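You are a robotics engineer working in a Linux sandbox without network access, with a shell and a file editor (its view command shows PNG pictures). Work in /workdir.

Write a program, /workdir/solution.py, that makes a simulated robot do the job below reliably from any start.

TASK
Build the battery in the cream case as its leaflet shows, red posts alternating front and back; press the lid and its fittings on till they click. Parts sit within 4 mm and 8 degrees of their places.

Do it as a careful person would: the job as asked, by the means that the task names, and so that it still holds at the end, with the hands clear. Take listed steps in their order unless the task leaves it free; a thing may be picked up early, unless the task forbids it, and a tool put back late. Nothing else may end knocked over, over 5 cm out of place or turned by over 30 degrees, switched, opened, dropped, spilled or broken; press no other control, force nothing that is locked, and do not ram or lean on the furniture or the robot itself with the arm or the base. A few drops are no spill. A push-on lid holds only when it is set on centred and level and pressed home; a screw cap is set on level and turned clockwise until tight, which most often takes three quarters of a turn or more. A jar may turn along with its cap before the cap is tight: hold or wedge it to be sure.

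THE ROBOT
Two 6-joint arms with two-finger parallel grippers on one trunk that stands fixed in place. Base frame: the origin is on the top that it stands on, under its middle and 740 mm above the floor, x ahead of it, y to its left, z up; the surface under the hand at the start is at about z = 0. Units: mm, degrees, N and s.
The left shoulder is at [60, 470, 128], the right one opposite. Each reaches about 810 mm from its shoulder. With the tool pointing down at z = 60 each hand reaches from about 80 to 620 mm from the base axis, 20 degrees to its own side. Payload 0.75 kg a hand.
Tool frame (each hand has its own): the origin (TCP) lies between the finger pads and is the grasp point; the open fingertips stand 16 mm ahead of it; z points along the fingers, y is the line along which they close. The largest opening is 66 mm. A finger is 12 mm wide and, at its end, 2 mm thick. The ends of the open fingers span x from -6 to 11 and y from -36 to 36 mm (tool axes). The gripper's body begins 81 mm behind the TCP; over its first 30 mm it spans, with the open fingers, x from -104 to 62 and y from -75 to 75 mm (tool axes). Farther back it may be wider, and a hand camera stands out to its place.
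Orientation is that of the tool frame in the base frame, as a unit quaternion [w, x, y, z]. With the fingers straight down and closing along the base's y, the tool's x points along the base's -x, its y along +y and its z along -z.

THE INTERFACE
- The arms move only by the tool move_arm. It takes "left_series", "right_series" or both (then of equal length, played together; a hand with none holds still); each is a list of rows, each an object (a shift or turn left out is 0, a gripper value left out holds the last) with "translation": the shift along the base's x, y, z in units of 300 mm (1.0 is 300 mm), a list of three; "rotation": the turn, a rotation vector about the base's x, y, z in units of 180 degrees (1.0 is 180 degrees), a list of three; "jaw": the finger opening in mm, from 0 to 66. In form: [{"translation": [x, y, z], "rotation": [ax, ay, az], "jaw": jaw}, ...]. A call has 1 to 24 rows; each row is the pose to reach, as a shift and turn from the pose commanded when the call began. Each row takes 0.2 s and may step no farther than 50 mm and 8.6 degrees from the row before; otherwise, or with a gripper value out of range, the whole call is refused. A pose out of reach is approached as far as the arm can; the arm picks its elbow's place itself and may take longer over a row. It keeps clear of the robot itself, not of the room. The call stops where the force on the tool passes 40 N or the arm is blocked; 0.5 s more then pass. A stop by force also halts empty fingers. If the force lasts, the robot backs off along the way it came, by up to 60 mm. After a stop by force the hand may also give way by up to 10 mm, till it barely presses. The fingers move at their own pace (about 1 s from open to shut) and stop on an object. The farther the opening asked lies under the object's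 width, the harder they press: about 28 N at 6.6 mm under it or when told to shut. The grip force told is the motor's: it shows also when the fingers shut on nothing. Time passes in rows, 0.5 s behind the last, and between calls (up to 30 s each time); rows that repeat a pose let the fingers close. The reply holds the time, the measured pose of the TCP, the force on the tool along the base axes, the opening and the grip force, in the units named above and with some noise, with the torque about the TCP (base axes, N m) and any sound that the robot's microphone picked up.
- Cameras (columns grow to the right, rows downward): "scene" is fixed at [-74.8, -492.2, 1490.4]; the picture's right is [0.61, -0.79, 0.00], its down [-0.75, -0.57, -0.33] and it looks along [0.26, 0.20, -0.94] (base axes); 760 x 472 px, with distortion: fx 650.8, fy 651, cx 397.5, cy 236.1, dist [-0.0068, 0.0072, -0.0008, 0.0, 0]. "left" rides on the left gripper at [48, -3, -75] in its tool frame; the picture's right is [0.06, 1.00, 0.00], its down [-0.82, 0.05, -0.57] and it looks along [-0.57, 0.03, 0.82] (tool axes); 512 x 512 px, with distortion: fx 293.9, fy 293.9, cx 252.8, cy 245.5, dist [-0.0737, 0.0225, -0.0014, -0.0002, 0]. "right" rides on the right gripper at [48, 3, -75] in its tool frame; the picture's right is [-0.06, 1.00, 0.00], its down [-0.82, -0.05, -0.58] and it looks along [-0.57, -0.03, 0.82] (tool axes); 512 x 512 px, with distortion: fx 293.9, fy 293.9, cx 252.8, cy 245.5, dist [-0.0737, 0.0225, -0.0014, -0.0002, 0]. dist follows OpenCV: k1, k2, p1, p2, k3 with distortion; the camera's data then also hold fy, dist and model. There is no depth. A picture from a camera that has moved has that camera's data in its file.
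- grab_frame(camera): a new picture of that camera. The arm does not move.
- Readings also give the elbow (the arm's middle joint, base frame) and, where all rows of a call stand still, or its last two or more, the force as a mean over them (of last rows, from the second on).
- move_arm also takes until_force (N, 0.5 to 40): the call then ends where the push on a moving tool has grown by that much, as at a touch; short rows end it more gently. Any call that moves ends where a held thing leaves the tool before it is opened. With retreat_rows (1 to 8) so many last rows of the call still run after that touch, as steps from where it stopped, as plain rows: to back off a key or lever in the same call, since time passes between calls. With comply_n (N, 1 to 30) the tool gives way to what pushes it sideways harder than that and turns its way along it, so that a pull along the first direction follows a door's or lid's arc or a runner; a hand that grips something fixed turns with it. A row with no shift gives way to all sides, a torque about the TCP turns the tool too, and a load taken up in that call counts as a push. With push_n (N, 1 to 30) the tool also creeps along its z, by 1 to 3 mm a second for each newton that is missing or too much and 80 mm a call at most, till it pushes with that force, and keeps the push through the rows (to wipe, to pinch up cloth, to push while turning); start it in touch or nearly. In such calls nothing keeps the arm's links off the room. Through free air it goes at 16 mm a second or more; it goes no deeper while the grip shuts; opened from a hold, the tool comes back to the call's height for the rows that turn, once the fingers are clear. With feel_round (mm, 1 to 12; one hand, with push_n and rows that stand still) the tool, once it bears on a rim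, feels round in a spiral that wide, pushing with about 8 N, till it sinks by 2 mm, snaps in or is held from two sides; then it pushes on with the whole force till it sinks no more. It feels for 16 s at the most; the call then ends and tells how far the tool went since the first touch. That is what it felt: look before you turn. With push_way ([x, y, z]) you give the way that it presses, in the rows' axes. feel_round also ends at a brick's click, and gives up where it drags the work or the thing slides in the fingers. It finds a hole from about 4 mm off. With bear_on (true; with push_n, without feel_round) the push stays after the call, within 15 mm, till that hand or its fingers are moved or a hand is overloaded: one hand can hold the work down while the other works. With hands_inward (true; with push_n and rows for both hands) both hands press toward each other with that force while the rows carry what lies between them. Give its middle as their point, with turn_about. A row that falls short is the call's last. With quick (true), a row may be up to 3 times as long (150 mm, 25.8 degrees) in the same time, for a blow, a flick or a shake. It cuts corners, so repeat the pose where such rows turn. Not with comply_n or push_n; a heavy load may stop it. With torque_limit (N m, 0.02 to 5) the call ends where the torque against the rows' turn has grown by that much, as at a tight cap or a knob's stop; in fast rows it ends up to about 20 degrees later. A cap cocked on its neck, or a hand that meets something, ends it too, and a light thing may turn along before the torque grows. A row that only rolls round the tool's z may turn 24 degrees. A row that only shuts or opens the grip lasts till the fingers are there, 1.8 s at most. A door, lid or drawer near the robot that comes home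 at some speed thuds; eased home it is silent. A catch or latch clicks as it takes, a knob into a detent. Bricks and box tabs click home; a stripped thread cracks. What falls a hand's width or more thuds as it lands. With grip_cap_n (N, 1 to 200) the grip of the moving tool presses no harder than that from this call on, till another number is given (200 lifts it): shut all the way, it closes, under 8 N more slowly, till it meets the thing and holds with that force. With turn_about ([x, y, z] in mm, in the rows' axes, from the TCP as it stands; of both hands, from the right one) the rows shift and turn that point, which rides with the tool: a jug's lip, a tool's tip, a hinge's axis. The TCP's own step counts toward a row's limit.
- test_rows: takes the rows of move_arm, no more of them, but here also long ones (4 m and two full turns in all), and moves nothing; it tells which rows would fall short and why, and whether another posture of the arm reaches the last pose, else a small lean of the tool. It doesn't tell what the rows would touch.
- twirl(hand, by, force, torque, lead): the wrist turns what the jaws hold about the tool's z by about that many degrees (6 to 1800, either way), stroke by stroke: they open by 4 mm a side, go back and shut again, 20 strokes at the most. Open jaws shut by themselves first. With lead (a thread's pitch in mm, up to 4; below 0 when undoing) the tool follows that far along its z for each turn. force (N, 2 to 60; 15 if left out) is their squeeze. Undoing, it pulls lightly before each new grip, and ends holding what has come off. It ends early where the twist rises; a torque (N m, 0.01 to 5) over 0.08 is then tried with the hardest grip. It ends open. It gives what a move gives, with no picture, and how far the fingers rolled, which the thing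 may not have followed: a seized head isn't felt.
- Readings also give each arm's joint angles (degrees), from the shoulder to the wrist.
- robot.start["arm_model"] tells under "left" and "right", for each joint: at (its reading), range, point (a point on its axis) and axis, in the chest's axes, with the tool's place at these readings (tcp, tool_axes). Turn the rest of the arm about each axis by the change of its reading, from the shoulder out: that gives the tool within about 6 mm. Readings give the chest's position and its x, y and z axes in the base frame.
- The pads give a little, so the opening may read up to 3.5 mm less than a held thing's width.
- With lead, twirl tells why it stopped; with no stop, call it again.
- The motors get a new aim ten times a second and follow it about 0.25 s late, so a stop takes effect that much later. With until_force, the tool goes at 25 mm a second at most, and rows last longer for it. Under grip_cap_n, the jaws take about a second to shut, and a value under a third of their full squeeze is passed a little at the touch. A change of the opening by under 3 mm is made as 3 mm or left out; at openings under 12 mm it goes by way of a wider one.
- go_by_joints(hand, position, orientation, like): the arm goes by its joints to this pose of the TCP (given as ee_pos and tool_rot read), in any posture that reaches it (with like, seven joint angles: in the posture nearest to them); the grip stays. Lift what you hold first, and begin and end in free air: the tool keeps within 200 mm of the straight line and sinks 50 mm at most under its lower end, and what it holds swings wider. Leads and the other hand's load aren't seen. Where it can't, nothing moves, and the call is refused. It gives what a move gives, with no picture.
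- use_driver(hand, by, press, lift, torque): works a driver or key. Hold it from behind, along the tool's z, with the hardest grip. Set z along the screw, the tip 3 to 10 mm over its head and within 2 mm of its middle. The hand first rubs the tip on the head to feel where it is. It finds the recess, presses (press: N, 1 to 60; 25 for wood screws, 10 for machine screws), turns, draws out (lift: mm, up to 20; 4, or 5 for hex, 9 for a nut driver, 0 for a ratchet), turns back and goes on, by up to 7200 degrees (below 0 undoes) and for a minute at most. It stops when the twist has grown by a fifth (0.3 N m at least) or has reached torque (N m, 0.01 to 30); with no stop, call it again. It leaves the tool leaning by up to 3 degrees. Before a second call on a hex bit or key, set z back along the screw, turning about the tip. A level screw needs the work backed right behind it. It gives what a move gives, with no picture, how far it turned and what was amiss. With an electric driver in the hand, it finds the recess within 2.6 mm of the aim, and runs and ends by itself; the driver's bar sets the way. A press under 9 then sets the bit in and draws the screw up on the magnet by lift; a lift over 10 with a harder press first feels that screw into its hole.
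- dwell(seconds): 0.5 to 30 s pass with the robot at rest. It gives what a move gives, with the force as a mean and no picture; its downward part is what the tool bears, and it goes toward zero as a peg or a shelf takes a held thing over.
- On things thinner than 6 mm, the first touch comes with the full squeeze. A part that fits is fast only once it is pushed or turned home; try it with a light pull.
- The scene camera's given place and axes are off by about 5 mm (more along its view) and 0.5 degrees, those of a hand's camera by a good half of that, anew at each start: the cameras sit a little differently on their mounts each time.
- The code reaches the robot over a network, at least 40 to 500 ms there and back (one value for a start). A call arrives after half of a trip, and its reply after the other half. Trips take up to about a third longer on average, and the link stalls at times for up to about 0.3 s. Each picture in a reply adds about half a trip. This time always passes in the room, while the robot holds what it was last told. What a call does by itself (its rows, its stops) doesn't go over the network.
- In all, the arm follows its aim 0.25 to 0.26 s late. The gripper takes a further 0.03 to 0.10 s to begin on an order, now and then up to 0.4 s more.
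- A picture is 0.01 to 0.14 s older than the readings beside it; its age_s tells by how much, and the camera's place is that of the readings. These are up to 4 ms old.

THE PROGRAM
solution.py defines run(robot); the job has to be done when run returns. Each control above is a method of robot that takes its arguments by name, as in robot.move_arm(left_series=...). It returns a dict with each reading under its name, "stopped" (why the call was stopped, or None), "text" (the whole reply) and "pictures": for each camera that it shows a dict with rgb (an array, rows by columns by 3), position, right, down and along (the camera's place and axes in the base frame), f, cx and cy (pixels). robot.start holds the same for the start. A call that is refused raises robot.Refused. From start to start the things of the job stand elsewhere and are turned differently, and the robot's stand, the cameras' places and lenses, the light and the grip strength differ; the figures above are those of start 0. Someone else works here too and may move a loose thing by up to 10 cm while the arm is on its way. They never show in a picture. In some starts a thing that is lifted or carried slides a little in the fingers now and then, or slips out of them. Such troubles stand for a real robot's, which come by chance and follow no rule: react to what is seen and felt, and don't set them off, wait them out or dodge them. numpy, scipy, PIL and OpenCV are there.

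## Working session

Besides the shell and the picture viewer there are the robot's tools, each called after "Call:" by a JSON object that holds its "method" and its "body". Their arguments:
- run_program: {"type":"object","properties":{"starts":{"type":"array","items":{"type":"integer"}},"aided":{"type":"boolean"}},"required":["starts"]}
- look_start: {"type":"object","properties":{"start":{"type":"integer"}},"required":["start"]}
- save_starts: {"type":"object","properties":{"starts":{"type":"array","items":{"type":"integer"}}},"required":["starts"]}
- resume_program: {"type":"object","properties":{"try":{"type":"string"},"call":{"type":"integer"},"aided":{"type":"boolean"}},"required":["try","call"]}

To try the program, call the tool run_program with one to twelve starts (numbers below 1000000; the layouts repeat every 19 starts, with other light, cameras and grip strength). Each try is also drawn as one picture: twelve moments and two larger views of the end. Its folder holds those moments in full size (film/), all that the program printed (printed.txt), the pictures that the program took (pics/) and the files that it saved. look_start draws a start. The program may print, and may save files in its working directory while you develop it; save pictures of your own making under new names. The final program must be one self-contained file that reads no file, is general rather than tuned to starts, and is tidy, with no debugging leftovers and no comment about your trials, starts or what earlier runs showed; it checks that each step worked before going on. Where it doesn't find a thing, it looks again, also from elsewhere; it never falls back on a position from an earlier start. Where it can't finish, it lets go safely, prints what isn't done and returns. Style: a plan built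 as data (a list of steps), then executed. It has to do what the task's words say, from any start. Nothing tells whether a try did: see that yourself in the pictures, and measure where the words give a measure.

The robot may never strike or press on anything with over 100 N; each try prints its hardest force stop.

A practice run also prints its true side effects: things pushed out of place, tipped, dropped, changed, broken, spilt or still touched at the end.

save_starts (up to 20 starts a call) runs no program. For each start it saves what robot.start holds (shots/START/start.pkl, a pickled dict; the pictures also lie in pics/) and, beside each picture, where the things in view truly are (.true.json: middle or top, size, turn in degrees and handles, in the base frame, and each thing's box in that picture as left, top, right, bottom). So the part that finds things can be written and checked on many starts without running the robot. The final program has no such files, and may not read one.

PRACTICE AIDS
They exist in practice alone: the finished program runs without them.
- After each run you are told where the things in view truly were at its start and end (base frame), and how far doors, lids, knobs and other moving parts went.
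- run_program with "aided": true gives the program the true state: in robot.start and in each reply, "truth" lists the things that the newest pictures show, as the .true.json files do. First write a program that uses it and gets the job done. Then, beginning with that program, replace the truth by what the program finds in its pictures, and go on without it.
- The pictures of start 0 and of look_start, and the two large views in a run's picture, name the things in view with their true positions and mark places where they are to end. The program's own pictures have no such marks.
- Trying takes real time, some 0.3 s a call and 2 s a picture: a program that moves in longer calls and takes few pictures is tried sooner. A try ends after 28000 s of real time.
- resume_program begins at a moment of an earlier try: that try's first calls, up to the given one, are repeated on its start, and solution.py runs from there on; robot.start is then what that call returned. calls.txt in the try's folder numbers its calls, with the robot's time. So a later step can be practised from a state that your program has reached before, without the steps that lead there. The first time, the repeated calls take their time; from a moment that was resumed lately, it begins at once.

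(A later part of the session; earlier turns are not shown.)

```bash
cd /workdir/dev; cat parts/p7*.py
```

```text
# ---------------------------------------------------------------- picking and seating

HOME = {'left': pose(pointing(-20), (300, 400, 300)), 'right': pose(pointing(15), (330, -400, 270))}


class Slipped(Trouble):
    """The held part has left the fingers."""


class Plan:
    """A grip for a part: by which arm, the tool's pose in the part's frame, and what speaks against it.
    A fallen pack is taken by another hold at first, and turns between the pads from that."""

    def __init__(self, arm, grip, hold, cost):
        self.arm, self.grip, self.hold, self.first, self.cost = arm, grip, hold, hold, cost

    @property
    def rights(self):
        return self.first is not self.hold

    def arcs(self, T):
        """The joint angles by which the pack that lies at T is tipped up on its foot, and those that swing it upright."""
        first, last = self.first @ pose(p=PADS), self.hold @ pose(p=PADS)
        tools = [tipped(T, np.interp(share, (0, 1), (tilt_of(T), 20)), -2 * share) @ between(first, last, share) @ pose(p=-PADS)
                 for share in np.linspace(0, 1, 15)[1:]]
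        return [self.arm.model.joints(tool) for tool in tools], self.arm.straight(tools[-1], tipped(T) @ self.hold, 9)


class Hands:
    """Moves parts about without touching anything else."""

    def __init__(self, bench):
        self.bench = bench
        self.held = self.plan = self.origin = self.in_hand = None
        self.held_width = self.held_score = self.patience = 0

    @property
    def faults(self):
        """What may cut a step short: a trouble, a refused call, or a fit that cannot be reckoned."""
        return Trouble, self.bench.right.robot.Refused, ValueError

    def load_of(self, arm):
        return (self.held.kind, self.in_hand) if self.held and self.plan.arm is arm else ()

    def moving_points(self, width, kind=None, in_hand=None):
        points = hand_points(width)
        if kind is not None:
            load = apply(in_hand, KINDS[kind].points)
            points = np.vstack([points, np.c_[load, np.full(len(load), 4)]])
        return points

    def least_room(self, arm, path, points, obstacles):
        return min(min(room(points, arm.model.tool(q), obstacles).min(), arm.elbow_room(q)) for q in path)

    def is_free(self, arm, path, points, obstacles):
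        return self.least_room(arm, path, points, obstacles) > 0

    def travel_height(self, kind=None, in_hand=None):
        return self.bench.ceiling(self.held) + (16 if kind is None else max(np.linalg.norm(in_hand[:3, 3]) - 25 * (kind == 'pack'), 16))

    def raised(self, arm, T, height):
        """The pose lifted to a height and, where that is out of reach or near a wall, shifted into the arm's easy range."""
        up = shifted(T, z=max(height - T[2, 3], 0))
        outward = (up[:3, 3] - SHOULDER[arm.hand]) * (1, 1, 0)
        radius = np.linalg.norm(outward)
        for far in range(0, 210, 15):
            for turn in (180, 0, 50, -50, 130, -130, 90, -90)[:1 + 7 * bool(far)]:
                goal = shifted(up, *rz(np.radians(turn)) @ outward * far / radius)
                if np.hypot(*(goal[:3, 3] - SHOULDER[arm.hand])[:2]) > 205:
                    q = arm.model.joints(goal)
                    if q[2] > np.radians(57) and arm.elbow_room(q) > 8 and room(OPEN_HAND, goal, self.bench.fixtures).min() > 6:
                        return goal
        return up

    def travel(self, arm, T, jaw=None):
        """Goes through free air to T: directly, by a higher way, by way of the arm's home, or rolling the wrist first or last."""
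        other = self.bench.other(arm)
        if apart(other.tool, HOME[other.hand])[0] > 40:
            self.park(other)
        load = self.load_of(arm)
        points, obstacles = self.moving_points(max(arm.width, jaw or 0), *load), self.bench.obstacles(self.held)
        goal, home = arm.model.joints(T), arm.model.joints(HOME[arm.hand])
        high = [arm.model.joints(self.raised(arm, A, max(arm.tool[2, 3], T[2, 3]) + 50)) for A in (arm.tool, T)]
        middle = [np.r_[(arm.q[0] + goal[0]) / 2, home[1:5], q[5]] for q in (arm.q, goal)]
        by_home, best = [np.r_[home[:5], q[5]] for q in (arm.q, goal)], None
        rolled = [np.r_[high[0][:5], goal[5]]], [np.r_[high[1][:5], arm.q[5]]], [np.r_[3 * home[0], high[1][1:]]]
        for stops in ([], high, middle, by_home, *([high[0], *way, high[1]] for way in (middle, by_home, *rolled))):
            stops = [arm.q, *stops, goal]
            path = [q for a, b in zip(stops, stops[1:]) for q in arm.split(a, b)]
            least = self.least_room(arm, path, points, obstacles)
            if best is None or least > best[0]:
                best = least, path
            if least > min(5, self.least_room(arm, [arm.q, goal], points, obstacles) - 1):
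                break
        arrived = best[0] > -4 and arm.follow(best[1], jaw)
        if load:
            self.check_held()
        if not arrived:
            note('  travel', best[0], arm.reply['text'][-300:])
            raise Trouble('no free way for the %s arm' % arm.hand)

    def rise(self, arm, straight=35):
        """Lifts the hand, and what it holds, straight up and then out of the way. An outstretched arm first tries
        its shoulder before its elbow, since their friction together may be taken for a push."""
        load = self.load_of(arm)
        height = self.travel_height(*load)
        clear = min(arm.tool[2, 3] + straight, height)
        for attempt in range(6):
            if arm.tool[2, 3] < height - 15:
                gap = max(clear - arm.tool[2, 3], 0)
                plumb = shifted(arm.tool, z=gap)
                up = plumb if load and abs(plumb[2, 1]) < .15 and from_trunk(plumb) > 24 else backed(arm.tool, gap)
                lift, away = arm.straight(arm.tool, up, 15), arm.straight(up, self.raised(arm, up, height))
                if lift[-1][2] < np.radians(36 + 17 * arm.load) and attempt % 2 == 0:
                    away = [np.r_[away[-1][0], away[-1][1] - .01, lift[-1][2], away[-1][3:]], away[-1]]
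                arm.follow(lift + away)
            if load:
                self.check_held()
        if arm.tool[2, 3] < height - 30:
            raise Trouble('the %s hand is stuck' % arm.hand)
        if arm.adrift:
            before = arm.tool #dev
            arm.anchor(forward(arm.hand, arm.aim))
            note('  anchor jump', tw(inv(before) @ arm.tool), arm.reply['time'])

    def park(self, arm):
        self.rise(arm)
        points = self.moving_points(arm.width)
        goal = arm.model.joints(HOME[arm.hand])
        path = arm.split(arm.q, goal)
        if not self.is_free(arm, path, points, self.bench.obstacles()):
            path = arm.split(arm.q, np.r_[goal[:5], arm.q[5]])
            path += arm.split(path[-1], goal)
        arm.follow(path)

    def stance(self, arm, T, width, obstacles):
        """What speaks against having the tool at T: a strained posture or little room."""
        cost = strain(arm, T)
        if np.isfinite(cost):
            points = hand_points(width)
            left = room(points, T, obstacles)
            cost += np.inf if min(left.min(), from_trunk(T)) < 0 else (1 - left[points[:, 2] < -5].min() / 12).clip(0) ** 2 * 2
            cost += max(17 - from_trunk(T), 0) / 5
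        return cost + strain(arm, shifted(T, z=35)) / 3 if np.isfinite(cost) else cost

    def way_in(self, arm, T, height, gap=35):
        up = backed(T, gap)
        top = self.raised(arm, up, height)
        return top, arm.straight(top, up, 25), arm.straight(up, T, 12)

    def grips(self, arm, part, grips, rest=UPRIGHT):
        """All grips that this arm could take of a part where it lies so as to set it down resting thus, the best first."""
        obstacles, plans = self.bench.obstacles(part), []
        for grip in grips:
            for hold, cost in (item for item in grip.holds if min(tilt_of(rest @ item[0]), tilt_of(part.T @ item[0])) > 125):
                cost += self.stance(arm, part.T @ hold, grip.opening + 2, obstacles)
                cost += sum(np.allclose(hold, tried) for tried in part.tried) ** 2 / 2
                if np.isfinite(cost):
                    plans.append(Plan(arm, grip, hold, cost + .1 * abs(arm.model.joints(part.T @ hold)[5] - arm.q[5])))
        return sorted(plans, key=lambda plan: plan.cost)

    def can_go(self, arm, T, width, kind, in_hand, obstacles, gap=35):
        """Whether the way down to T and back is free, with and without the part."""
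        top, upper, lower = self.way_in(arm, T, self.travel_height(kind, in_hand), gap)
        return (np.isfinite(strain(arm, top))
                and self.is_free(arm, lower, hand_points(width), obstacles)
                and self.is_free(arm, [arm.model.joints(top)] + upper, self.moving_points(width, kind, in_hand), obstacles)
                and (from_trunk(T) > 28 or arm.allows(arm.split(arm.q, upper[0]) + upper + lower)))

    def seatings(self, arm, part, in_hand, width, step):
        """The turns in which a held part could go to its seat, the best first. With a pack, the fingertips dip into its cell."""
        base, dip, found = self.bench.base(step), 14 if part.kind == 'pack' else 1.2, []
        obstacles = [(shape, shifted(T, z=-dip * (shape is base.shape)), span) for shape, T, span in self.bench.obstacles(part)]
        for turn in KINDS[part.kind].turns:
            seat = step.seat @ place(yaw=turn)
            T = base.T @ seat @ inv(in_hand)
            cost = self.stance(arm, T, min(width + 7, 62), obstacles) + strain(arm, shifted(T, z=step.depth + 10)) / 3
            if np.isfinite(cost):
                under_camera = apply(inv(base.T) @ T, (65, 0, 0))
                found.append((cost + max(abs(under_camera[0]) - 70, 0) / 25 + max(abs(under_camera[1]) - 40, 0) / 50, seat))
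        return sorted(found, key=lambda item: item[0])

    def plan_for_seat(self, part, step):
        """The best grip by which the right arm can both lift the part and seat it."""
        arm, options = self.bench.right, []
        for plan in self.grips(arm, part, KINDS[part.kind].grips)[:12]:
            for cost, seat in self.seatings(arm, part, inv(plan.hold), plan.grip.width, step)[:1]:
                options.append((plan.cost + cost, plan, seat))
        for _, plan, seat in sorted(options, key=lambda item: item[0]):
            if self.can_go(arm, part.T @ plan.hold, plan.grip.opening, part.kind, inv(plan.hold), self.bench.obstacles(part)):
                return plan
        return None

    def see_held(self, arm, view, mm=.7, degrees=.8, margin=.06):
        """Finds the held part between the fingers anew; it may have slid or turned there. A new pose has to
        fit the picture better than the known one by the margin. A small part's turn is judged only where no
        margin is needed, before a plain background; elsewhere a round part is taken to slide only up or down."""
        self.check_held()
        shape, guess, plumb = self.held.shape, arm.tool @ self.in_hand, KINDS[self.held.kind].round and margin
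        pads = inv(self.in_hand) @ pose(ry(np.arctan2(-arm.tool[2, 0], -arm.tool[2, 2])), PADS)
        others, turns = self.bench.neighbours(guess, [view], self.held), arm.load or not margin
        known = refine([view], shape, guess, spread(.03, .03), others, widths=(1,))
        fit = refine([view], shape, guess, carried(spread((.15 if plumb else mm, mm, mm), degrees if turns else .2), pads), others)
        good = max(.5, self.held_score - .12)
        for pitch in (0, -14, 14, -28, 28) if self.held.kind == 'pack' else (0,):
            if fit.score < good:
                start = guess @ pads @ pose(ry(np.radians(pitch))) @ inv(pads)
                doubt = carried(spread((.15 if plumb else 4, 1, 5), (2, 7, 2) if turns else .2), pads)
                wider = locate([view], shape, start, doubt, others, good + .05)
                fit = wider if wider.score > fit.score + .08 else fit
        if fit.score > max(.3, known.score + margin):
            note('  held %.2f -> %.2f' % (known.score, fit.score), tw(inv(arm.tool) @ fit.T @ inv(self.in_hand)))
            self.in_hand, self.held_score = inv(arm.tool) @ fit.T, fit.score
        self.held.T = arm.tool @ self.in_hand
        return fit

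    def landings(self, arm, part, in_hand, width, rest):
        """Poses on bare mat, within the reach of this arm and the right one, in which the part could be set down."""
        kind, obstacles = KINDS[part.kind], self.bench.obstacles(part)
        radius = np.hypot(*apply(rest, kind.points)[:, :2].T).max()
        ring = np.array([(r * np.cos(a), r * np.sin(a), 8, 14) for r in np.linspace(0, radius, 5) for a in np.arange(0, 6.2, .3)])
        spots = self.bench.spots[(self.bench.spots[:, 2] > radius + 5) & (self.bench.spots[:, 1] < self.bench.tape), :2]
        awkward = np.max([abs(np.hypot(*(spots - SHOULDER[hand][:2]).T) - 350) for hand in (arm.hand, 'right')], 0)
        awkward += .15 * np.hypot(*(spots - part.T[:2, 3]).T)
        chosen, found, parts = [], [], [other.solid for other in self.bench.known(part) + [self.bench.case]]
        for spot in spots[np.argsort(awkward)]:
            if len(chosen) < 24 and all(np.hypot(*(spot - other)) > 30 for other in chosen) and room(ring, place(*spot), parts).min() > 0:
                chosen.append(spot)
                poses = [place(*spot, 0, yaw) @ rest for yaw in range(0, 360, 30)]
                costs = [self.stance(arm, T @ inv(in_hand), width, obstacles) for T in poses]
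                found += [(costs[i], poses[i]) for i in np.argsort(costs)[:1 if kind.round and rest is UPRIGHT else 12]]
        return sorted((item for item in found if np.isfinite(item[0])), key=lambda item: item[0])

    def rightings(self, arm, part):
        """The ways to take a fallen pack by its straps from above and tip it upright."""
        lies, obstacles, found = part.T, self.bench.obstacles(part), []
        part.T = upright = tipped(lies)
        plans, part.T = self.grips(arm, part, KINDS['pack'].grips), lies
        for plan in plans:
            turns = [(upright @ plan.hold)[:3, :3] @ ry(np.radians(lean)) for lean in range(-40, 41, 10)]
            tools = [pose(R, apply(lies, (0, 0, 85)) - R @ PADS) for R in turns]
            costs = [self.stance(arm, T, 68, obstacles) + (180 - tilt_of(T)) ** 2 / 400 + max(112 - tilt_of(inv(lies) @ T), 0) ** 2 / 50
                     if tilt_of(inv(lies) @ T) > 88 else np.inf for T in tools]
            T = tools[np.argmin(costs)]
            plan.first, plan.cost = inv(lies) @ T, plan.cost + min(costs)
            if (np.isfinite(plan.cost) and self.can_go(arm, T, 66, None, None, obstacles)
                    and self.can_go(arm, upright @ plan.hold, 66, 'pack', inv(plan.hold), obstacles)
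                    and all(self.is_free(arm, arc[1:], hand_points(60), obstacles) for arc in plan.arcs(lies))):
                found.append(plan)
        return found

    def takings(self, part, rest=UPRIGHT):
< truncated lines 255-302 >
...[between(origin, goal, share) for share in np.linspace(0, 1, (far + abs(turn)) // 10 + 1)[1:]]
            swept = np.vstack([apply(T, body[:, :3]) for T in (poses[::-3] if middle[2] < 16 else poses[-1:])])
            swept = swept[part.shape.distance(apply(inv(origin), swept)) > 12]
            if all((room(body, T, others) > least).all() for T in poses[::-1]) and self.bench.is_bare(swept):
                yield poses

    def plan_tow(self, part, step):
        """A grip at its posts by which a fallen pack is slid to where it can be stood up, or at least nearer."""
        origin, others, options = part.T, self.bench.obstacles(part), []
        plans = [plan for arm in (self.bench.right, self.bench.left) for plan in self.grips(arm, part, TOWING * bool(part.on_face), origin)[:10]
                 if self.can_go(arm, origin @ plan.hold, plan.grip.opening, None, None, others)]
        for poses in self.slides(part) if plans else ():
            part.T = poses[-1]
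            gain = np.subtract(*(np.linalg.norm(apply(T, (0, 0, 52)) - SHOULDER['right']) for T in (origin, part.T)))
            after, part.T = [plan.cost for plan in self.takings(part)] + [50 - gain / 10] * bool(gain > 60), origin
            costs = [plan.cost + self.stance(plan.arm, poses[-1] @ plan.hold, plan.grip.opening, others) for plan in plans if after]
            for cost, plan in sorted(zip(costs, plans), key=lambda item: item[0])[:3]:
                path, width = [plan.arm.model.joints(T @ plan.hold) for T in poses], plan.grip.opening
                if (np.isfinite(cost) and self.is_free(plan.arm, path, hand_points(width), others)
                        and self.can_go(plan.arm, poses[-1] @ plan.hold, width, None, None, others)):
                    cramped = -room(KINDS['pack'].body(14), poses[-1], others[1:]).min().clip(None, 0)
                    options.append((cost + after[0] + (len(poses) + cramped) / 4, plan, poses))
                    break
            if sum(option[0] < 25 for option in options) == 6:
                break
        return functools.partial(self.tow, part, *min(options, key=lambda item: item[0])[1:]) if options else None

    def strokes(self, arm, part, way, far):
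        """The pairs of poses between which the shut fingers could slide a part that far, the best first. A link is
        drawn by a corner of the fingertips in its leading hole; other parts are pushed from behind, the lid at its ridge."""
        hand, others, found, by_hole = hand_points(0), self.bench.obstacles(part), [], part.kind == 'link' and tilt_of(part.T) < 20
        hole = apply(part.T, (np.copysign(14, part.T[:3, 0] @ (way + (.1, 0, 0))), 0, 8))
        x, y, z = part.middle
        for yaw, lean, roll in itertools.product(range(0, 360, 15), (-35, -22, 0, 22, 35), range(-30, 31, 15)):
            R = pointing(yaw_of(part.T) + yaw, lean) @ rx(np.radians(roll))
            if by_hole:
                A = pose(R, hole - R @ (TIPS - (3 * np.sign(R[2, 0]), 0, 0)))
            else:
                A = pose(R, (x, y, max(3, (z - 9) * part.on_face, 30 * (part.kind == 'lid')) + abs(R[2, :2]) @ (5.75, 2)) - R @ TIPS)
                while (gap := room(hand, A, [part.solid]).min()) < 2:
                    A = shifted(A, *(gap - 4) * way)
            B, cost = shifted(A, *way * (far + 5)), self.stance(arm, A, 0, others) + 9 * (by_hole and not lean)
            if np.isfinite(cost):
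                found.append((cost + self.stance(arm, B, 0, others) + (abs(lean) + abs(roll)) / 30, A, B))
        return [(A, B) for cost, A, B in sorted(found, key=lambda item: item[0]) if np.isfinite(cost)]

    def plan_push(self, part, step):
        """A stroke of the shut fingers that slides a part out of a corner without setting it rolling."""
        arms, origin, others, options = (self.bench.right, self.bench.left), part.T, self.bench.obstacles(part), []
        body = KINDS[step.kind].body(1.5)
        least = room(body, shifted(origin, z=5), others).clip(None, 0) - .1
        axes = origin[:3, 2 * (KINDS[part.kind].round and tilt_of(origin) > 45):3].T
        for way in (side * np.r_[axis[:2], 0] / np.hypot(*axis[:2]) for axis in axes if abs(axis[2]) < .6 for side in (-1, 1)):
            for far in (30, 45, 60, 85, 110):
                if any((room(body, shifted(origin, *way * mm + (0, 0, 5)), others) < least).any() for mm in range(12, far + 8, 5)):
                    break
                part.T = shifted(origin, *way * far)
                after = [plan.cost for plan in self.takings(part, part.T if KINDS[part.kind].small else UPRIGHT)]
                after += [20 + plan.cost for arm in arms for plan in self.grips(arm, part, TOWING * bool(part.on_face), part.T)]
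                options += [(cost + far / 30, way, far) for cost in after[:1] if part.middle[0] > 20 and part.middle[1] < self.bench.tape]
                part.T = origin
        for (_, way, far), arm in itertools.product(sorted(options, key=lambda item: item[0]), arms):
            for A, B in self.strokes(arm, part, way, far)[:10]:
                if (self.is_free(arm, arm.straight(A, B, 10), hand_points(0), others)
                        and all(self.can_go(arm, T, 0, None, None, others) for T in (A, B))):
                    return functools.partial(self.push, arm, part, A, B)
        return None

    def plan_clearing(self, part, step):
        """A relay of the loose neighbour that keeps the fingers from this part."""
        for other in sorted(self.bench.loose(), key=lambda other: np.inf if other.lost else np.linalg.norm(other.middle - part.middle))[1:5]:
            if other is not self.bench.case and not other.lost:
                other.lost = True
                helps = any(planner(part, step) for planner in (self.plan_for_seat, self.plan_relay, self.plan_tow, self.plan_push))
                other.lost = False
                relay = helps and self.plan_relay(other, None, part)
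                if relay:
                    return relay
        return None

    def plan_remedy(self, parts, step):
        """The simplest move after which one of these parts is easier to take."""
        for planner, part in itertools.product((self.plan_relay, self.plan_turning, self.plan_tow, self.plan_push, self.plan_clearing), parts):
            self.patience = 30
            if remedy := planner(part, step):
                return remedy
        return None

    def reach(self, part, plan):
        """Brings the open fingers down round a part, looking on the way where it is."""
        arm, views, seen = plan.arm, [], False
        part.tried.append(plan.hold)
        top, upper, lower = self.way_in(arm, part.T @ plan.first, self.travel_height())
        self.travel(arm, top, plan.grip.opening)
        if not arm.allows(upper + lower):
            part.tried += [plan.hold] * 3
            raise Trouble('the %s arm cannot get down to the %s' % (arm.hand, part.kind))
        for gap, pace in ((39.5, 30), (1.5, 12)):
            views.append(arm.look())
            seen = self.bench.confirm(part, views, 2 if seen else 5)
            T = part.T @ shifted(plan.first, z=5 * part.on_face)
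            if gap < 20:
                arm.settle(backed(T, 20), PADS, 1.6, 3)
            if not arm.line(backed(T, gap), pace) or (arm.tool[2, 3] > T[2, 3] + gap + 6 and arm.reply[arm.hand + '_wrist_force'][2] > 12):
                part.tried.append(plan.hold)
                raise Trouble('something is in the way of the fingers')
        arm.settle(part.T @ plan.first, PADS)
        self.bench.confirm(part, views[1:] * bool(part.on_face) + [arm.look()], 1.5)

    def pick(self, part, plan):
        arm, grip = plan.arm, plan.grip
        self.reach(part, plan)
        self.in_hand = inv(arm.tool) @ part.T
        width = arm.jaws(0, 11 if plan.rights else 200)
        if not .82 * grip.width - 1.5 < width < grip.width + 2.5 + 3 * plan.rights:
            arm.jaws(grip.opening)
            self.bench.lose(part)
            raise Trouble('the fingers shut to %.0f mm on the %s' % (width, part.kind))
        self.held, self.held_width, self.plan, self.origin = part, grip.width, plan, part.T
        for arc in plan.arcs(part.T) if plan.rights else ():
            arm.follow(arc, free=False)
            self.in_hand = inv(plan.hold)
            self.check_held()
            arm.look(2) #dev
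            arm.jaws(0)
        self.in_hand[1, 3], self.held_score, arm.load = inv(plan.hold)[1, 3], 0., KINDS[part.kind].load
        if KINDS[part.kind].small and arm.tool[0, 3] < 130:
            self.leave_edge(arm)
        self.rise(arm)
        self.see_held(arm, arm.look(2), 1.2, (2, 2 if arm.load else .8, 2), 0)

    def leave_edge(self, arm):
        """Takes the held part in from the bench's rear edge before it is lifted high, if a way is free."""
        up, load = backed(arm.tool, 35), self.load_of(arm)
        points, obstacles = self.moving_points(arm.width, *load), self.bench.obstacles(self.held)
        for x, aside in itertools.product((175, 135), (0, -50, 50)):
            goal = shifted(up, x - up[0, 3], aside, 15)
            path = arm.straight(up, goal, 20)
            if (self.stance(arm, goal, arm.width, obstacles) < 3 and self.least_room(arm, path, points, obstacles) > 5
                    and self.can_go(arm, goal, arm.width, *load, obstacles) and arm.allows(path)):
                note('  inward', tw(up), goal[:3, 3])
                arm.follow(arm.straight(arm.tool, up, 15) + path)
                return self.check_held()
        note('  not inward', tw(up))

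    def check_held(self):
        """Checks by the fingers' opening that the part is still held. One that they have caught again by a
        thinner spot is taken to hang from its top."""
        part, arm = self.held, self.plan.arm
        if 'left the tool' in arm.reply['text'] or 3 < arm.width < .6 * self.held_width:
            arm.send([arm.aim] * 6, 0)
        if arm.width < .6 * self.held_width:
            part.T = arm.tool @ self.in_hand
            if arm.width > 3:
                fall = apply(part.T, KINDS[part.kind].points)[:, 2].max() - apply(arm.tool, PADS)[2] - 5
                self.in_hand, self.held_width = inv(arm.tool) @ shifted(part.T, z=-max(fall, 0)), arm.width
                raise Trouble('the %s has slid in the fingers' % part.kind)
            part.lost, self.held, arm.load = True, None, 0.
            raise Slipped('the %s slipped out of the fingers' % part.kind)

    def release(self, arm, width):
        self.held.T = arm.tool @ self.in_hand
        self.held, arm.load = None, 0.
        arm.jaws(width)
        self.rise(arm)

    def free_landing(self, wanted):
        """The wanted landing or, where the hand has no room there as the part is now held, one a little askew or
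        elsewhere; at the worst, one where the part is let go as it hangs."""
        arm, part, kind, width = self.plan.arm, self.held, KINDS[self.held.kind], self.plan.grip.opening
        hanging, slip = pose(pointing() @ self.in_hand[:3, :3]), self.plan.hold @ self.in_hand
        askew = [shifted(T @ slip, z=kind.lowest(T) - kind.lowest(T @ slip)) for T in wanted if apart(slip, UPRIGHT)[1] < 7]
        rests = kind.falls[0] if wanted and tilt_of(wanted[0]) > 45 else UPRIGHT, shifted(hanging, z=-kind.lowest(hanging))
        others = (T for rest in rests for _, T in self.landings(arm, part, shifted(self.in_hand, z=3), width + 2, rest)[:20])
        for landing in itertools.chain(wanted, askew, others):
            T = shifted(landing @ inv(self.in_hand), z=5)
            if np.isfinite(strain(arm, T)) and self.can_go(arm, T, width, part.kind, self.in_hand, self.bench.obstacles(part)):
                note('  landing', not wanted or landing is not wanted[0], tw(landing))
                return landing
        raise Trouble('there is no room to set the %s down' % part.kind)

    def set_down(self, *wanted):
        arm, part, landing = self.plan.arm, self.held, self.free_landing(wanted)
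        for _ in range(3):
            self.travel(arm, self.way_in(arm, landing @ inv(self.in_hand), self.travel_height(part.kind, self.in_hand))[0])
            self.see_held(arm, arm.look(2))
            before, landing = landing, self.free_landing([landing])
            if landing is before:
                break
        if not all(arm.line(backed(landing @ inv(self.in_hand), gap), 25) for gap in (35, 15)):
            raise Trouble('something is in the way of the %s' % part.kind)
        self.see_held(arm, arm.look(2))
        arm.line(shifted(landing @ inv(self.in_hand), z=-1.5), 6, free=False)
        self.release(arm, self.plan.grip.opening)
        self.bench.ground()
        self.bench.confirm(part, [arm.look()], 3)

    def relay(self, part, plan, landing):
        note('  relay', part.kind, tw(part.T), plan.arm.hand, plan.grip.width, round(tilt_of(plan.hold)), tw(landing))
        self.pick(part, plan)
        self.set_down(landing)

    def tow(self, part, plan, poses):
        arm = plan.arm
        note('  tow', tw(part.T), arm.hand, plan.grip.width, round(tilt_of(plan.hold)), round(tilt_of(part.T @ plan.hold)), tw(poses[-1]))
        self.reach(part, plan)
        arm.jaws(0)
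        arm.follow([arm.model.joints(T @ plan.hold) for T in poses], free=False)
        arm.look() #dev
        part.T = arm.tool @ inv(plan.hold)
        arm.jaws(plan.grip.opening)
        self.rise(arm)
        self.bench.confirm(part, [arm.look()], 9)

    def push(self, arm, part, A, B):
        note('  push', part.kind, tw(part.T), A[:3, 3], B[:3, 3], tilt_of(A))
        self.travel(arm, self.way_in(arm, A, self.travel_height())[0], 40)
        before = part.T
        self.bench.confirm(part, [arm.look()], 3)
        A, B = (shifted(T, *(part.T - before)[:2, 3]) for T in (A, B))
        arm.jaws(0)
        for T in (backed(A, 35), shifted(A, z=6)):
            if not arm.line(T, 15):
                raise Trouble('something is in the way of the fingers')
            arm.settle(T, TIPS)
        arm.sink(TIPS, 6)
        arm.look() #dev
        arm.line(B, 6, free=False)
        arm.look() #dev
        self.rise(arm)
        arm.jaws(40)
        part.T = shifted(part.T, *.85 * (B - A)[:2, 3])
        self.bench.confirm(part, [arm.look()], 9)

    def put_back(self):
        """Sets the held part down where it stood or, if that was no firm stand, on a bare spot."""
        self.rise(self.plan.arm)
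        self.set_down(*[self.origin] * bool(tilt_of(self.origin) < 3 and self.origin[2, 3] < 20))

    def let_down(self):
        """Lowers the held part straight onto whatever lies below it, and lets go."""
        arm = self.plan.arm
        points, obstacles = self.moving_points(arm.width, *self.load_of(arm)), self.bench.obstacles(self.held)
        way = (shifted(arm.tool, z=-mm) for mm in range(0, 500, 2))
        arm.line(next((T for T in way if room(points, T, obstacles).min() < -4), arm.tool), 8, free=False)
        self.release(arm, self.plan.grip.opening)
```

```bash
cd /workdir/dev; sed -n 250,305p parts/p7*.py
```

```text
                    and all(self.is_free(arm, arc[1:], hand_points(60), obstacles) for arc in plan.arcs(lies))):
                found.append(plan)
        return found

    def takings(self, part, rest=UPRIGHT):
        """All ways in which either arm could take a part, the best first."""
        kind = KINDS[part.kind]
        plans = [plan for arm in (self.bench.right, self.bench.left)
                 for plan in (self.rightings(arm, part) if part.on_face else self.grips(arm, part, kind.grips + kind.spare_grips, rest))]
        return sorted(plans, key=lambda plan: plan.cost)

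    def plan_relay(self, part, step, away_from=None, rests=(UPRIGHT,)):
        """A grip by either arm and a landing, in the first of these rests, where the right arm can take the part
        through the others, and for a step to its seat. Each grip that is followed up costs patience."""
        kind, origin, obstacles, (rest, *later) = KINDS[part.kind], part.T, self.bench.obstacles(part), rests
        grips, go_on = (kind.spare_grips, functools.partial(self.plan_relay, rests=later)) if later else (kind.grips, self.plan_for_seat)
        for plan in self.takings(part, rest)[:30]:
            def free(T):
                return self.can_go(plan.arm, T @ plan.hold, plan.grip.opening, part.kind, inv(plan.hold), obstacles)
            options = []
            if self.patience > 0 and (plan.rights or free(origin)):
                self.patience -= 1
                for cost, part.T in self.landings(plan.arm, part, inv(plan.hold), plan.grip.opening + 2, rest)[:60]:
                    cost += 0 if away_from is None else 1e3 / np.linalg.norm(part.middle - away_from.middle)
                    options += [(cost + after.cost, part.T) for after in self.grips(self.bench.right, part, grips, *later[:1])[:1]]
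            for _, part.T in sorted(options, key=lambda item: item[0])[:8]:
                if free(part.T) and (step is None or go_on(part, step)):
                    landing, part.T = part.T, origin
                    return functools.partial(self.relay, part, plan, landing)
            part.T = origin
        return None

    def plan_turning(self, part, step):
        """A relay of a small fallen part to a place and a rest from which it can be stood up; if need be, it is
        first moved as it lies."""
        kind, origin = KINDS[part.kind], part.T
        for (moved, turned), turn in itertools.product(((0, 1), (1, 0), (1, 1)), kind.turns if kind.small and tilt_of(origin) > 45 else ()):
            part.T = origin @ place(yaw=turn)
            relay = self.plan_relay(part, step, rests=[shifted(part.T, *-part.middle[:2])] * moved + kind.falls[:turned] + [UPRIGHT])
            if relay:
                return relay
        part.T = origin
        return None

    def slides(self, part):
        """The rows of poses by which a fallen pack could slide freely to a bare place, the shortest first."""
        origin, others, body = part.T, self.bench.obstacles(part)[1:], KINDS['pack'].body(4)
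        flat = place(yaw=yaw_of(tipped(origin))) @ lying(ry, -90 * np.sign(origin[2, 0]), 13.5, 52)
        middle, least = part.middle, room(body, origin, others).clip(None, 0) - 1
        moves = itertools.product((0, 35, 65, 100, 140, 185), range(0, 360, 30), (0, -35, 35, -70, 70))
        for far, way, turn in sorted((move for move in moves if move[0] or not move[1]), key=lambda move: move[0] + abs(move[2]))[1:]:
            goal = place(*(middle + rz(np.radians(way)) @ (far, 0, 0))[:2], 0, turn) @ flat
            poses = [between(origin, goal, share) for share in np.linspace(0, 1, (far + abs(turn)) // 10 + 1)[1:]]
            swept = np.vstack([apply(T, body[:, :3]) for T in (poses[::-3] if middle[2] < 16 else poses[-1:])])
            swept = swept[part.shape.distance(apply(inv(origin), swept)) > 12]
            if all((room(body, T, others) > least).all() for T in poses[::-1]) and self.bench.is_bare(swept):
```

```bash
cd /workdir/dev; cat parts/p9*.py
```

```text
# ---------------------------------------------------------------- the job

HOVER = 5.5


class Step:
    """One part to fit: its seat on the case or lid, how far it slides in, its play there, and how far above that
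    it is lined up. One that clicks rests a little above its seat before, and has spots on its top to press."""

    def __init__(self, name, kind, on, seat, depth, play, rests=0., press_at=(), hover=HOVER):
        self.name, self.kind, self.on, self.seat = name, kind, on, seat
        self.depth, self.play, self.rests, self.press_at, self.hover = depth, play, rests, press_at, hover


PLAN = (
    [Step('pack in cell %d' % (i + 1), 'pack', 'case', place(CELL_X[i], 0, 5, 180 * (i % 2)), 87, 1.1) for i in (0, 2, 4, 1, 3, 5)]
    + [Step('link from cell %d to %d' % (i + 1, i + 2), 'link', 'case', place(CELL_X[i] + 14, POST_Y * (-1) ** i, 93), 16, 1.6)
       for i in (0, 2, 4, 1, 3)]
    + [Step('pillar on cell %d' % (i + 1), 'pillar', 'case', place(CELL_X[i], -POST_Y, 93), 16, 1.6) for i in (0, 5)]
    + [Step('lid', 'lid', 'case', place(0, 0, 88), 4, 1.1, 1.3, [(x, 5, 39) for x in (0, -56, 56)], hover=32),
       Step('charge eye', 'eye', 'lid', place(14, -26, 29), 8, 1., 5.7, [(0, 0, 20)])]
    + [Step('vent strip at the %s end' % end, 'strip', 'lid', place(x, 9, 31), 8, 1., 1.5, [(x, 0, 20) for x in (0, -26, 26)])
       for end, x in (('+', -42), ('-', 42))]
    + [Step(kind, kind, 'lid', place(x, -POST_Y, 27), 20, 1.2, 3, [(0, 0, 23)]) for kind, x in (('red cap', -70), ('black cap', 70))]
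)


class NoPlan(Trouble):
    """There is no way to go on with things as they are known."""


class Fitter(Scout):
    """Carries out the steps of the plan."""

    def __init__(self, bench):
        super().__init__(bench)
        self.clicked = []

    def see_base(self, base, view):
        """Finds the case or the lid anew in a picture that shows only a part of it. True where it was found.
        One that has moved far counts as not found, since it might be taken one cell off."""
        others = self.bench.neighbours(base.T, [view], base)
        fit = refine([view], base.shape, base.T, spread((1.2, 1.2, .5), (.15, .15, .4)), others)
        if fit.count > 25 and fit.score < .62:
            wider = locate([view], base.shape, base.T, spread((5, 5, .5), (.15, .15, 2.5)), others, good=.65)
            fit = wider if wider.score > fit.score + .05 else fit
        note('  base %.2f %d' % (fit.score, fit.count), tw(inv(base.T) @ fit.T))
        moved, turned = apart(base.T, fit.T)
        if fit.count > 25 and fit.score > .45 and moved + 1.5 * turned < 5:
            self.bench.put(self.bench.case, fit.T @ inv(base.seat) if base.on else fit.T)
            return fit.count > (30 if fit.score > .7 else 60)
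        return False

    def fetch(self, step):
        """Takes a part for this step into the right hand, if need be after moving it or its neighbour to a better spot."""
        for _ in range(6):
            self.bench.ground()
            parts = sorted((part for part in self.bench.loose(step.kind) if not part.lost),
                           key=lambda part: len(part.tried) + np.linalg.norm(part.middle - SHOULDER['right']) / 500)
            parts = [part for part in parts if part.middle[2] > 75] or parts
            if not parts:
                raise NoPlan('no %s is to be found' % step.kind)
            for part in parts:
                plan = self.plan_for_seat(part, step)
                if plan:
                    note('  direct', tw(part.T), round(plan.cost, 1), round(tilt_of(plan.hold)))
                    return self.pick(part, plan)
            remedy = self.plan_remedy(parts, step)
            if remedy is None:
                break
            remedy()
        for part in parts:
            self.bench.lose(part)
        raise NoPlan('no %s can be gripped where it lies' % step.kind)

    def bring(self, arm, step, again):
        """Carries the held part over its seat. Where it hides all of what it goes on, or did not go in before,
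        looks at both from beside the case."""
        base, part = self.bench.base(step), self.held
        seatings = self.seatings(arm, part, self.in_hand, arm.width, step)
        if not seatings:
            raise Trouble('the %s cannot be seated as it is held' % part.kind)
        seat = part.seat = seatings[0][1]

        def above(aside=0):
            T = shifted(base.T @ place(y=aside) @ seat @ inv(self.in_hand), z=step.depth + 25)
            return self.raised(arm, T, self.travel_height(part.kind, self.in_hand))
        beside = [aside for aside in (115, -115) if np.isfinite(self.stance(arm, above(aside), arm.width, self.bench.obstacles(part)))]
        for aside in beside + [0] if again or step.kind == 'lid' else [0] + beside:
            self.travel(arm, above(aside))
            view = arm.look(2)
            self.see_held(arm, view, *(1.5, 2, 0) * bool(aside and again))
            if self.see_base(base, view):
                if aside:
                    self.travel(arm, above())
                return seat
        self.bench.lose(self.bench.case)
        raise Trouble('the case is not where it was')

    def height(self, arm, step, seat):
        """How far the held part is above its seat."""
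        return (inv(self.bench.base(step).T @ seat) @ arm.tool @ self.in_hand)[2, 3]

    def line_up(self, arm, step, seat, gap):
        """Brings the held part to that gap above the mouth of its seat, by what the camera shows of both."""
        base, kind = self.bench.base(step), KINDS[step.kind]
        for attempt in range(8):
            view = arm.look(2)
            f1 = self.see_held(arm, view)
            self.see_base(base, view)
            mouth = base.T @ shifted(seat, z=step.depth)
            note('  see %.2f' % f1.score, tw(inv(mouth) @ self.held.T))
            if arm.reply['right_wrist_force'][2] > 25:
                raise Trouble('something is in the way of the %s' % step.kind)
            if arm.correct(mouth @ inv(self.in_hand), self.in_hand[:3, 3], gap, step.play * (.55 + .06 * attempt),
                           5 if kind.round else .8 * abs(kind.points[:, :2]).max(), gap == step.hover):
                return

    def enter(self, arm, step, seat):
        """Lines the held part up above its seat and lets it in. False where it lands on a rim."""
        if not arm.line(shifted(self.bench.base(step).T @ seat @ inv(self.in_hand), z=step.depth + step.hover + 1.5), 15):
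            raise Trouble('something is in the way of the %s' % step.kind)
        for gap in sorted({step.hover, HOVER}, reverse=True):
            self.line_up(arm, step, seat, gap)
        for mm in (6.5 + min(self.height(arm, step, seat) - step.depth, 9), 4):
            arm.sink(self.in_hand[:3, 3], mm)
            self.check_held()
            note('  sunk %.1f' % (step.depth - self.height(arm, step, seat)), arm.reply['right_wrist_force'])
            if step.depth - self.height(arm, step, seat) > min(3.5, step.depth / 6):
                return True
        return False

    def lower(self, arm, step, seat):
        """Lets the part down into its seat. True where it got there, or as near as it does before it clicks."""
        base = self.bench.base(step)
        for slack in (2.2, 5.5):
            arm.line(shifted(base.T @ seat @ inv(self.in_hand), z=-2), 12, free=False)
            f1 = self.see_held(arm, arm.look(2), 1.5, 1.5)
            note('  lowered %.2f' % f1.score, tw(inv(base.T @ seat) @ self.held.T), arm.reply['right_wrist_force'], arm.reply['stopped'])
            if self.height(arm, step, seat) < step.rests + slack:
                return True
        return False

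    def insert(self, arm, step):
        """Brings the held part into its seat and presses it if it is to click; where it sticks, tries a little aside."""
        clicks = arm.clicks
        for attempt, aside in enumerate(((0, 0), (0, 0), (1, 0), (-1, 0), (0, 1), (0, -1))):
            seat = self.bring(arm, step, attempt > 0)
            if self.enter(arm, step, shifted(seat, *np.multiply(aside, step.play))) and self.lower(arm, step, seat):
                if step.press_at and arm.clicks <= clicks:
                    arm.press(self.in_hand[:3, 3])
                if not step.press_at or self.height(arm, step, seat) < step.rests + 1.2:
                    return
            if step.press_at and arm.clicks > clicks:
                return
            self.rise(arm, step.depth + step.hover + 15)
        raise Trouble('the %s does not go in' % step.kind)

    def press_with_fingertips(self, arm, part, step):
        """Presses a fitting home from above with the shut fingers."""
        obstacles, clicks = self.bench.obstacles(part), arm.clicks
        for spot in step.press_at:
            turns = [pointing(yaw_of(part.T) + yaw, lean) for yaw in range(0, 360, 90) for lean in (0, 12, -12)]
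            tools = [pose(R, apply(part.T, spot) - R @ TIPS) for R in turns]
            costs = [self.stance(arm, T, 0, obstacles) + (tilt_of(T) - 180) ** 2 / 400 + .1 * abs(arm.model.joints(T)[5] - arm.q[5])
                     for T in tools]
            if arm.clicks <= clicks and np.isfinite(min(costs)):
                T = tools[np.argmin(costs)]
                self.travel(arm, self.raised(arm, T, self.travel_height()), 0)
                arm.line(shifted(T, z=step.rests + 6), 15)
                arm.settle(shifted(T, z=step.rests + 6), TIPS)
                arm.line(shifted(T, z=step.rests - 1), 6, free=False)
                arm.press(TIPS)
                self.rise(arm)

    def inspect(self, arm, part, widely=False, again=False):
        """Looks, from here and if need be from elsewhere, where the case has got to, and how the part sits on it.
        A pack is judged by its red post, from three sides."""
        bench, kind, views, reds, found = self.bench, KINDS[part.kind], [], [], False
        tools = [self.viewpoint(arm, apply(part.T, 2 * kind.middle), 215, pointing(yaw, lean))
                 for yaw in range(-180, 180, 30) for lean in (-15, 0, 15)]
        tools = sorted((T for T in tools if T is not None), key=lambda T: abs(arm.model.joints(T) - arm.q).max())
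        for view in self.looks(arm, tools[:1] + tools[5::6][:2]):
            views.append(view)
            found |= self.see_base(bench.lid if bench.lid.on else bench.case, view)
            doubt = spread((1.2, 1.2, 1.5), (.7, .7, .01 if kind.round else 1.5))
            fit = locate(views, part.shape, part.T, doubt * (1 + 3 * widely), bench.neighbours(part.T, views, part), searches=2 * widely)
            reds.append(red_share(view, self.mats[arm.hand], part.T))
            note('  inspect %.2f %d %.2f' % (fit.score, fit.count, reds[-1]), tw(inv(part.T) @ fit.T))
            if part.kind == 'pack':
                fit.score = np.median(reds)
            elif found and fit.score > .42:
                break
        if not views:
            raise Trouble('the %s cannot be looked at' % part.kind)
        if found or again:
            return fit
        bench.lose(bench.case)
        self.find_lost(())
        return self.inspect(arm, part, widely, True)

    def may_have_dropped_in(self, part, step):
        """Whether a part left the fingers over its seat; a small one, close over it."""
        if part.seat is None:
            return False
        x, y, z = (part.T - self.bench.base(step).T @ part.seat)[:3, 3]
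        return np.hypot(x, y) < 25 and (z < step.depth + 12 or not KINDS[part.kind].small)

    def fit(self, step):
        """Fits one part, and checks it by eye and, if it is to click, by ear."""
        bench, arm, base = self.bench, self.bench.right, self.bench.base(step)
        self.fetch(step)
        part, clicks, doubt = self.held, arm.clicks, None
        part.seat = None
        try:
            self.insert(arm, step)
            self.release(arm, min(arm.width + 9, 62))
        except Slipped as error:
            if not self.may_have_dropped_in(part, step):
                raise
            doubt = error
            self.rise(arm)
        part.on = base
        bench.put(base, base.T)
        try:
            seen = self.inspect(arm, part).score > ({'pack': .26, 'link': .6}.get(part.kind, .36) if doubt else .26)
            if step.press_at and arm.clicks <= clicks and (seen or not doubt):
                self.press_with_fingertips(arm, part, step)
                fit = self.inspect(arm, part, arm.clicks <= clicks)
                seen, part.T = fit.score > .4, fit.T if arm.clicks <= clicks else part.T
        except self.faults:
            seen = not doubt
        if not (arm.clicks > clicks if step.press_at else seen):
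            part.on, part.lost = None, not seen
            raise doubt or Trouble('the %s does not sit home' % step.kind)
        self.clicked += [(part, step)] * bool(step.press_at)

    def secure(self):
        """Where a catch was heard to let go again, presses each fitting once more. True where all are home."""
        arm = self.bench.right
        for part, step in self.clicked:
            if arm.clicks + self.bench.left.clicks < len(self.clicked):
                self.press_with_fingertips(arm, part, step)
        return arm.clicks + self.bench.left.clicks >= len(self.clicked)

    def recover(self, step, afresh):
        """Frees the hands, presses home what has come loose and finds what has gone astray; afresh, it looks
        over the whole bench."""
        if self.held:
            self.put_back()
        for arm in (self.bench.right, self.bench.left):
            self.rise(arm)
        self.secure()
        if afresh:
            self.look_round()
        self.find_lost([step.kind])

    def carry_out(self, step):
        troubles = []
        while len(troubles) < 12 and sum(isinstance(trouble, NoPlan) for trouble in troubles) < 3:
            try:
                if troubles:
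                    self.recover(step, isinstance(troubles[-1], NoPlan))
                return self.fit(step)
            except self.faults as error:
                troubles.append(error)
                print('Setback with the %s: %s.' % (step.name, error))
                note('TROUBLE', step.name, error)
        raise Trouble(troubles[-1])

    def clear_hands(self):
        """Sets down what is still held, in a good place or else right where it is, and parks both arms."""
        for action in (lambda: self.held and self.put_back(), lambda: self.held and self.let_down(),
                       lambda: self.park(self.bench.right), lambda: self.park(self.bench.left)):
            try:
                action()
            except self.faults as error:
                print('While clearing the hands:', error)


def run(robot):
    fitter, steps = Fitter(Bench(robot, [step.kind for step in PLAN])), list(PLAN)
    try:
        fitter.prepare()
        fitter.find_lost()
        while steps:
            fitter.carry_out(steps[0])
            steps.pop(0)
        print('The battery is built.' if fitter.secure() else 'Not done: a fitting has come loose again.')
    except fitter.faults as error:
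        print('Stopped: %s. Not done: %s.' % (error, ', '.join(step.name for step in steps) or 'pressing a loose fitting home'))
    fitter.clear_hands()
```

View /workdir/runs/063_start319/film.png

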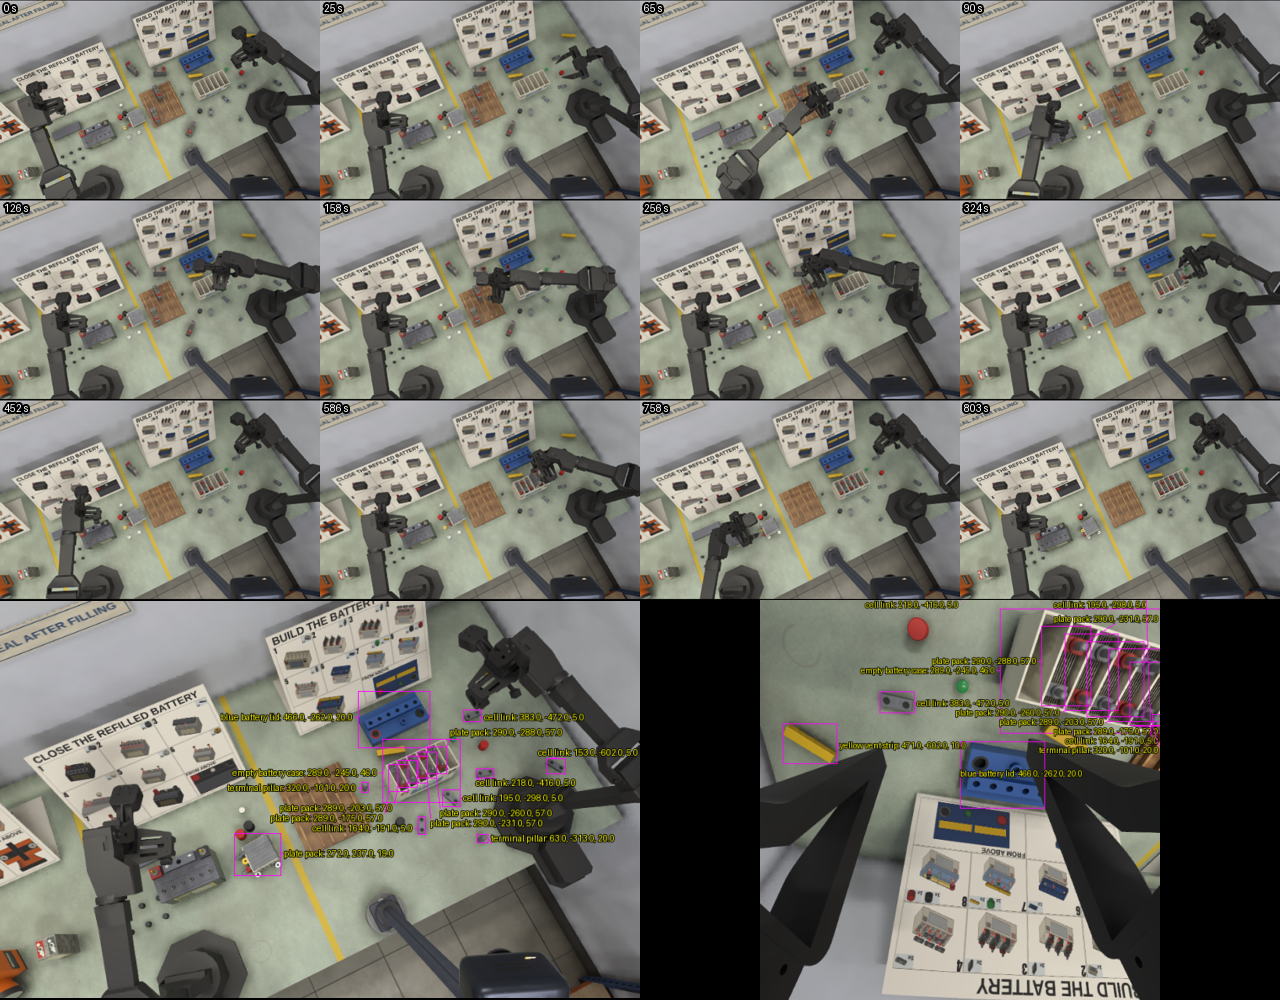

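```bash
cd /workdir/runs/063_start319; sed -n 1,5p calls.txt; echo ...; sed -n 380,538p calls.txt | cut -c1-220; ls pics | grep png | tail -60 | tr '\n' ' '; ls film
```

```text
1 1.2 s go_by_joints
2 2.5 s go_by_joints
3 5.7 s move_arm
4 6.0 s grab_frame
5 8.4 s move_arm
...
380 572.0 s move_arm
381 572.3 s grab_frame
382 577.5 s move_arm
383 580.5 s move_arm
384 580.7 s grab_frame
385 582.2 s move_arm
386 582.5 s grab_frame
387 585.8 s move_arm
388 586.1 s grab_frame
389 589.4 s move_arm
390 589.7 s grab_frame
391 593.0 s move_arm
392 593.2 s grab_frame
393 594.6 s move_arm
394 596.7 s move_arm
395 597.0 s grab_frame
396 598.3 s move_arm
397 600.1 s move_arm
398 601.3 s move_arm
399 601.5 s grab_frame
400 603.5 s move_arm
401 603.7 s grab_frame
402 606.5 s move_arm
403 606.8 s grab_frame
404 613.7 s move_arm
405 616.5 s move_arm
406 616.7 s test_rows
407 617.0 s grab_frame
408 618.9 s move_arm
409 619.2 s grab_frame
410 620.7 s move_arm
411 621.9 s move_arm
412 622.9 s move_arm
413 623.8 s move_arm
414 624.8 s move_arm
415 625.8 s move_arm
416 626.0 s grab_frame
417 627.6 s move_arm
418 629.5 s move_arm
419 631.3 s move_arm
420 633.5 s move_arm
421 633.8 s grab_frame
422 638.0 s move_arm
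423 638.2 s test_rows
424 638.5 s grab_frame
425 640.2 s move_arm
426 640.5 s grab_frame
427 642.6 s move_arm
428 644.6 s move_arm
429 645.6 s go_by_joints
430 648.1 s test_rows
431 649.2 s move_arm
432 649.4 s test_rows
433 649.7 s grab_frame
434 651.4 s move_arm
435 651.7 s grab_frame
436 653.5 s move_arm
437 654.7 s move_arm
438 655.6 s move_arm
439 656.8 s move_arm
440 659.2 s move_arm
441 660.1 s go_by_joints
442 667.6 s move_arm
443 669.6 s move_arm
444 669.8 s test_rows
445 670.1 s grab_frame
446 672.0 s move_arm
447 672.3 s grab_frame
448 674.4 s move_arm
449 676.5 s move_arm
450 677.5 s go_by_joints
451 680.9 s move_arm
452 681.2 s test_rows
453 681.4 s grab_frame
454 683.4 s move_arm
455 683.7 s grab_frame
456 685.8 s move_arm
457 687.7 s move_arm
458 688.7 s go_by_joints
459 691.4 s test_rows
460 691.8 s test_rows
461 692.8 s move_arm
462 693.0 s test_rows
463 693.3 s grab_frame
464 695.3 s move_arm
465 695.5 s grab_frame
466 697.6 s move_arm
467 699.6 s move_arm
468 700.6 s go_by_joints
469 704.0 s move_arm
470 704.3 s test_rows
471 704.6 s grab_frame
472 706.5 s move_arm
473 706.7 s grab_frame
474 708.8 s move_arm
475 710.8 s move_arm
476 711.7 s go_by_joints
477 714.5 s test_rows
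478 714.7 s test_rows
479 719.9 s move_arm
480 721.6 s move_arm
481 721.9 s test_rows
482 722.1 s grab_frame
483 723.8 s move_arm
484 724.1 s grab_frame
485 725.8 s move_arm
486 726.9 s move_arm
487 727.9 s move_arm
488 729.0 s move_arm
489 731.2 s move_arm
490 732.2 s go_by_joints
491 735.7 s move_arm
492 736.0 s test_rows
493 736.2 s grab_frame
494 737.9 s move_arm
495 738.2 s grab_frame
496 740.1 s move_arm
497 741.0 s move_arm
498 742.0 s move_arm
499 743.1 s move_arm
500 745.3 s move_arm
501 746.3 s go_by_joints
502 749.8 s move_arm
503 750.0 s test_rows
504 750.4 s grab_frame
505 752.1 s move_arm
506 752.3 s grab_frame
507 754.4 s move_arm
508 756.8 s move_arm
509 757.8 s go_by_joints
510 765.6 s move_arm
511 767.3 s move_arm
512 767.6 s test_rows
513 767.8 s grab_frame
514 769.7 s move_arm
515 770.0 s grab_frame
516 771.9 s move_arm
517 773.9 s move_arm
518 774.9 s go_by_joints
519 777.5 s test_rows
520 777.9 s test_rows
521 778.9 s move_arm
522 779.1 s test_rows
523 779.4 s grab_frame
524 781.3 s move_arm
525 781.5 s grab_frame
526 783.6 s move_arm
527 785.6 s move_arm
528 786.6 s go_by_joints
529 790.0 s move_arm
530 790.3 s test_rows
531 790.5 s grab_frame
532 792.5 s move_arm
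533 792.7 s grab_frame
534 794.7 s move_arm
535 795.6 s move_arm
536 797.6 s move_arm
537 798.6 s go_by_joints
538 803.2 s move_arm
343_left.png 350_left.png 358_left.png 360_left.png 362_left.png 364_left.png 366_left.png 368_left.png 370_left.png 372_left.png 375_right.png 377_right.png 383_left.png 385_left.png 390_left.png 399_left.png 402_left.png 405_left.png 409_left.png 414_right.png 416_right.png 421_right.png 424_right.png 427_right.png 429_right.png 432_right.png 434_right.png 436_right.png 439_right.png 443_right.png 445_right.png 447_right.png 452_left.png 454_left.png 461_left.png 466_left.png 469_left.png 471_left.png 479_left.png 481_left.png 491_left.png 493_left.png 499_left.png 502_left.png 510_left.png 512_left.png 518_left.png 520_left.png 530_left.png 532_left.png 541_left.png 543_left.png 552_left.png 554_left.png 562_left.png 564_left.png 572_left.png 574_left.png 580_left.png 582_left.png 00_0s.png
01_25s.png
02_65s.png
03_90s.png
04_126s.png
05_158s.png
06_256s.png
07_324s.png
08_452s.png
09_586s.png
10_758s.png
11_803s.png
```

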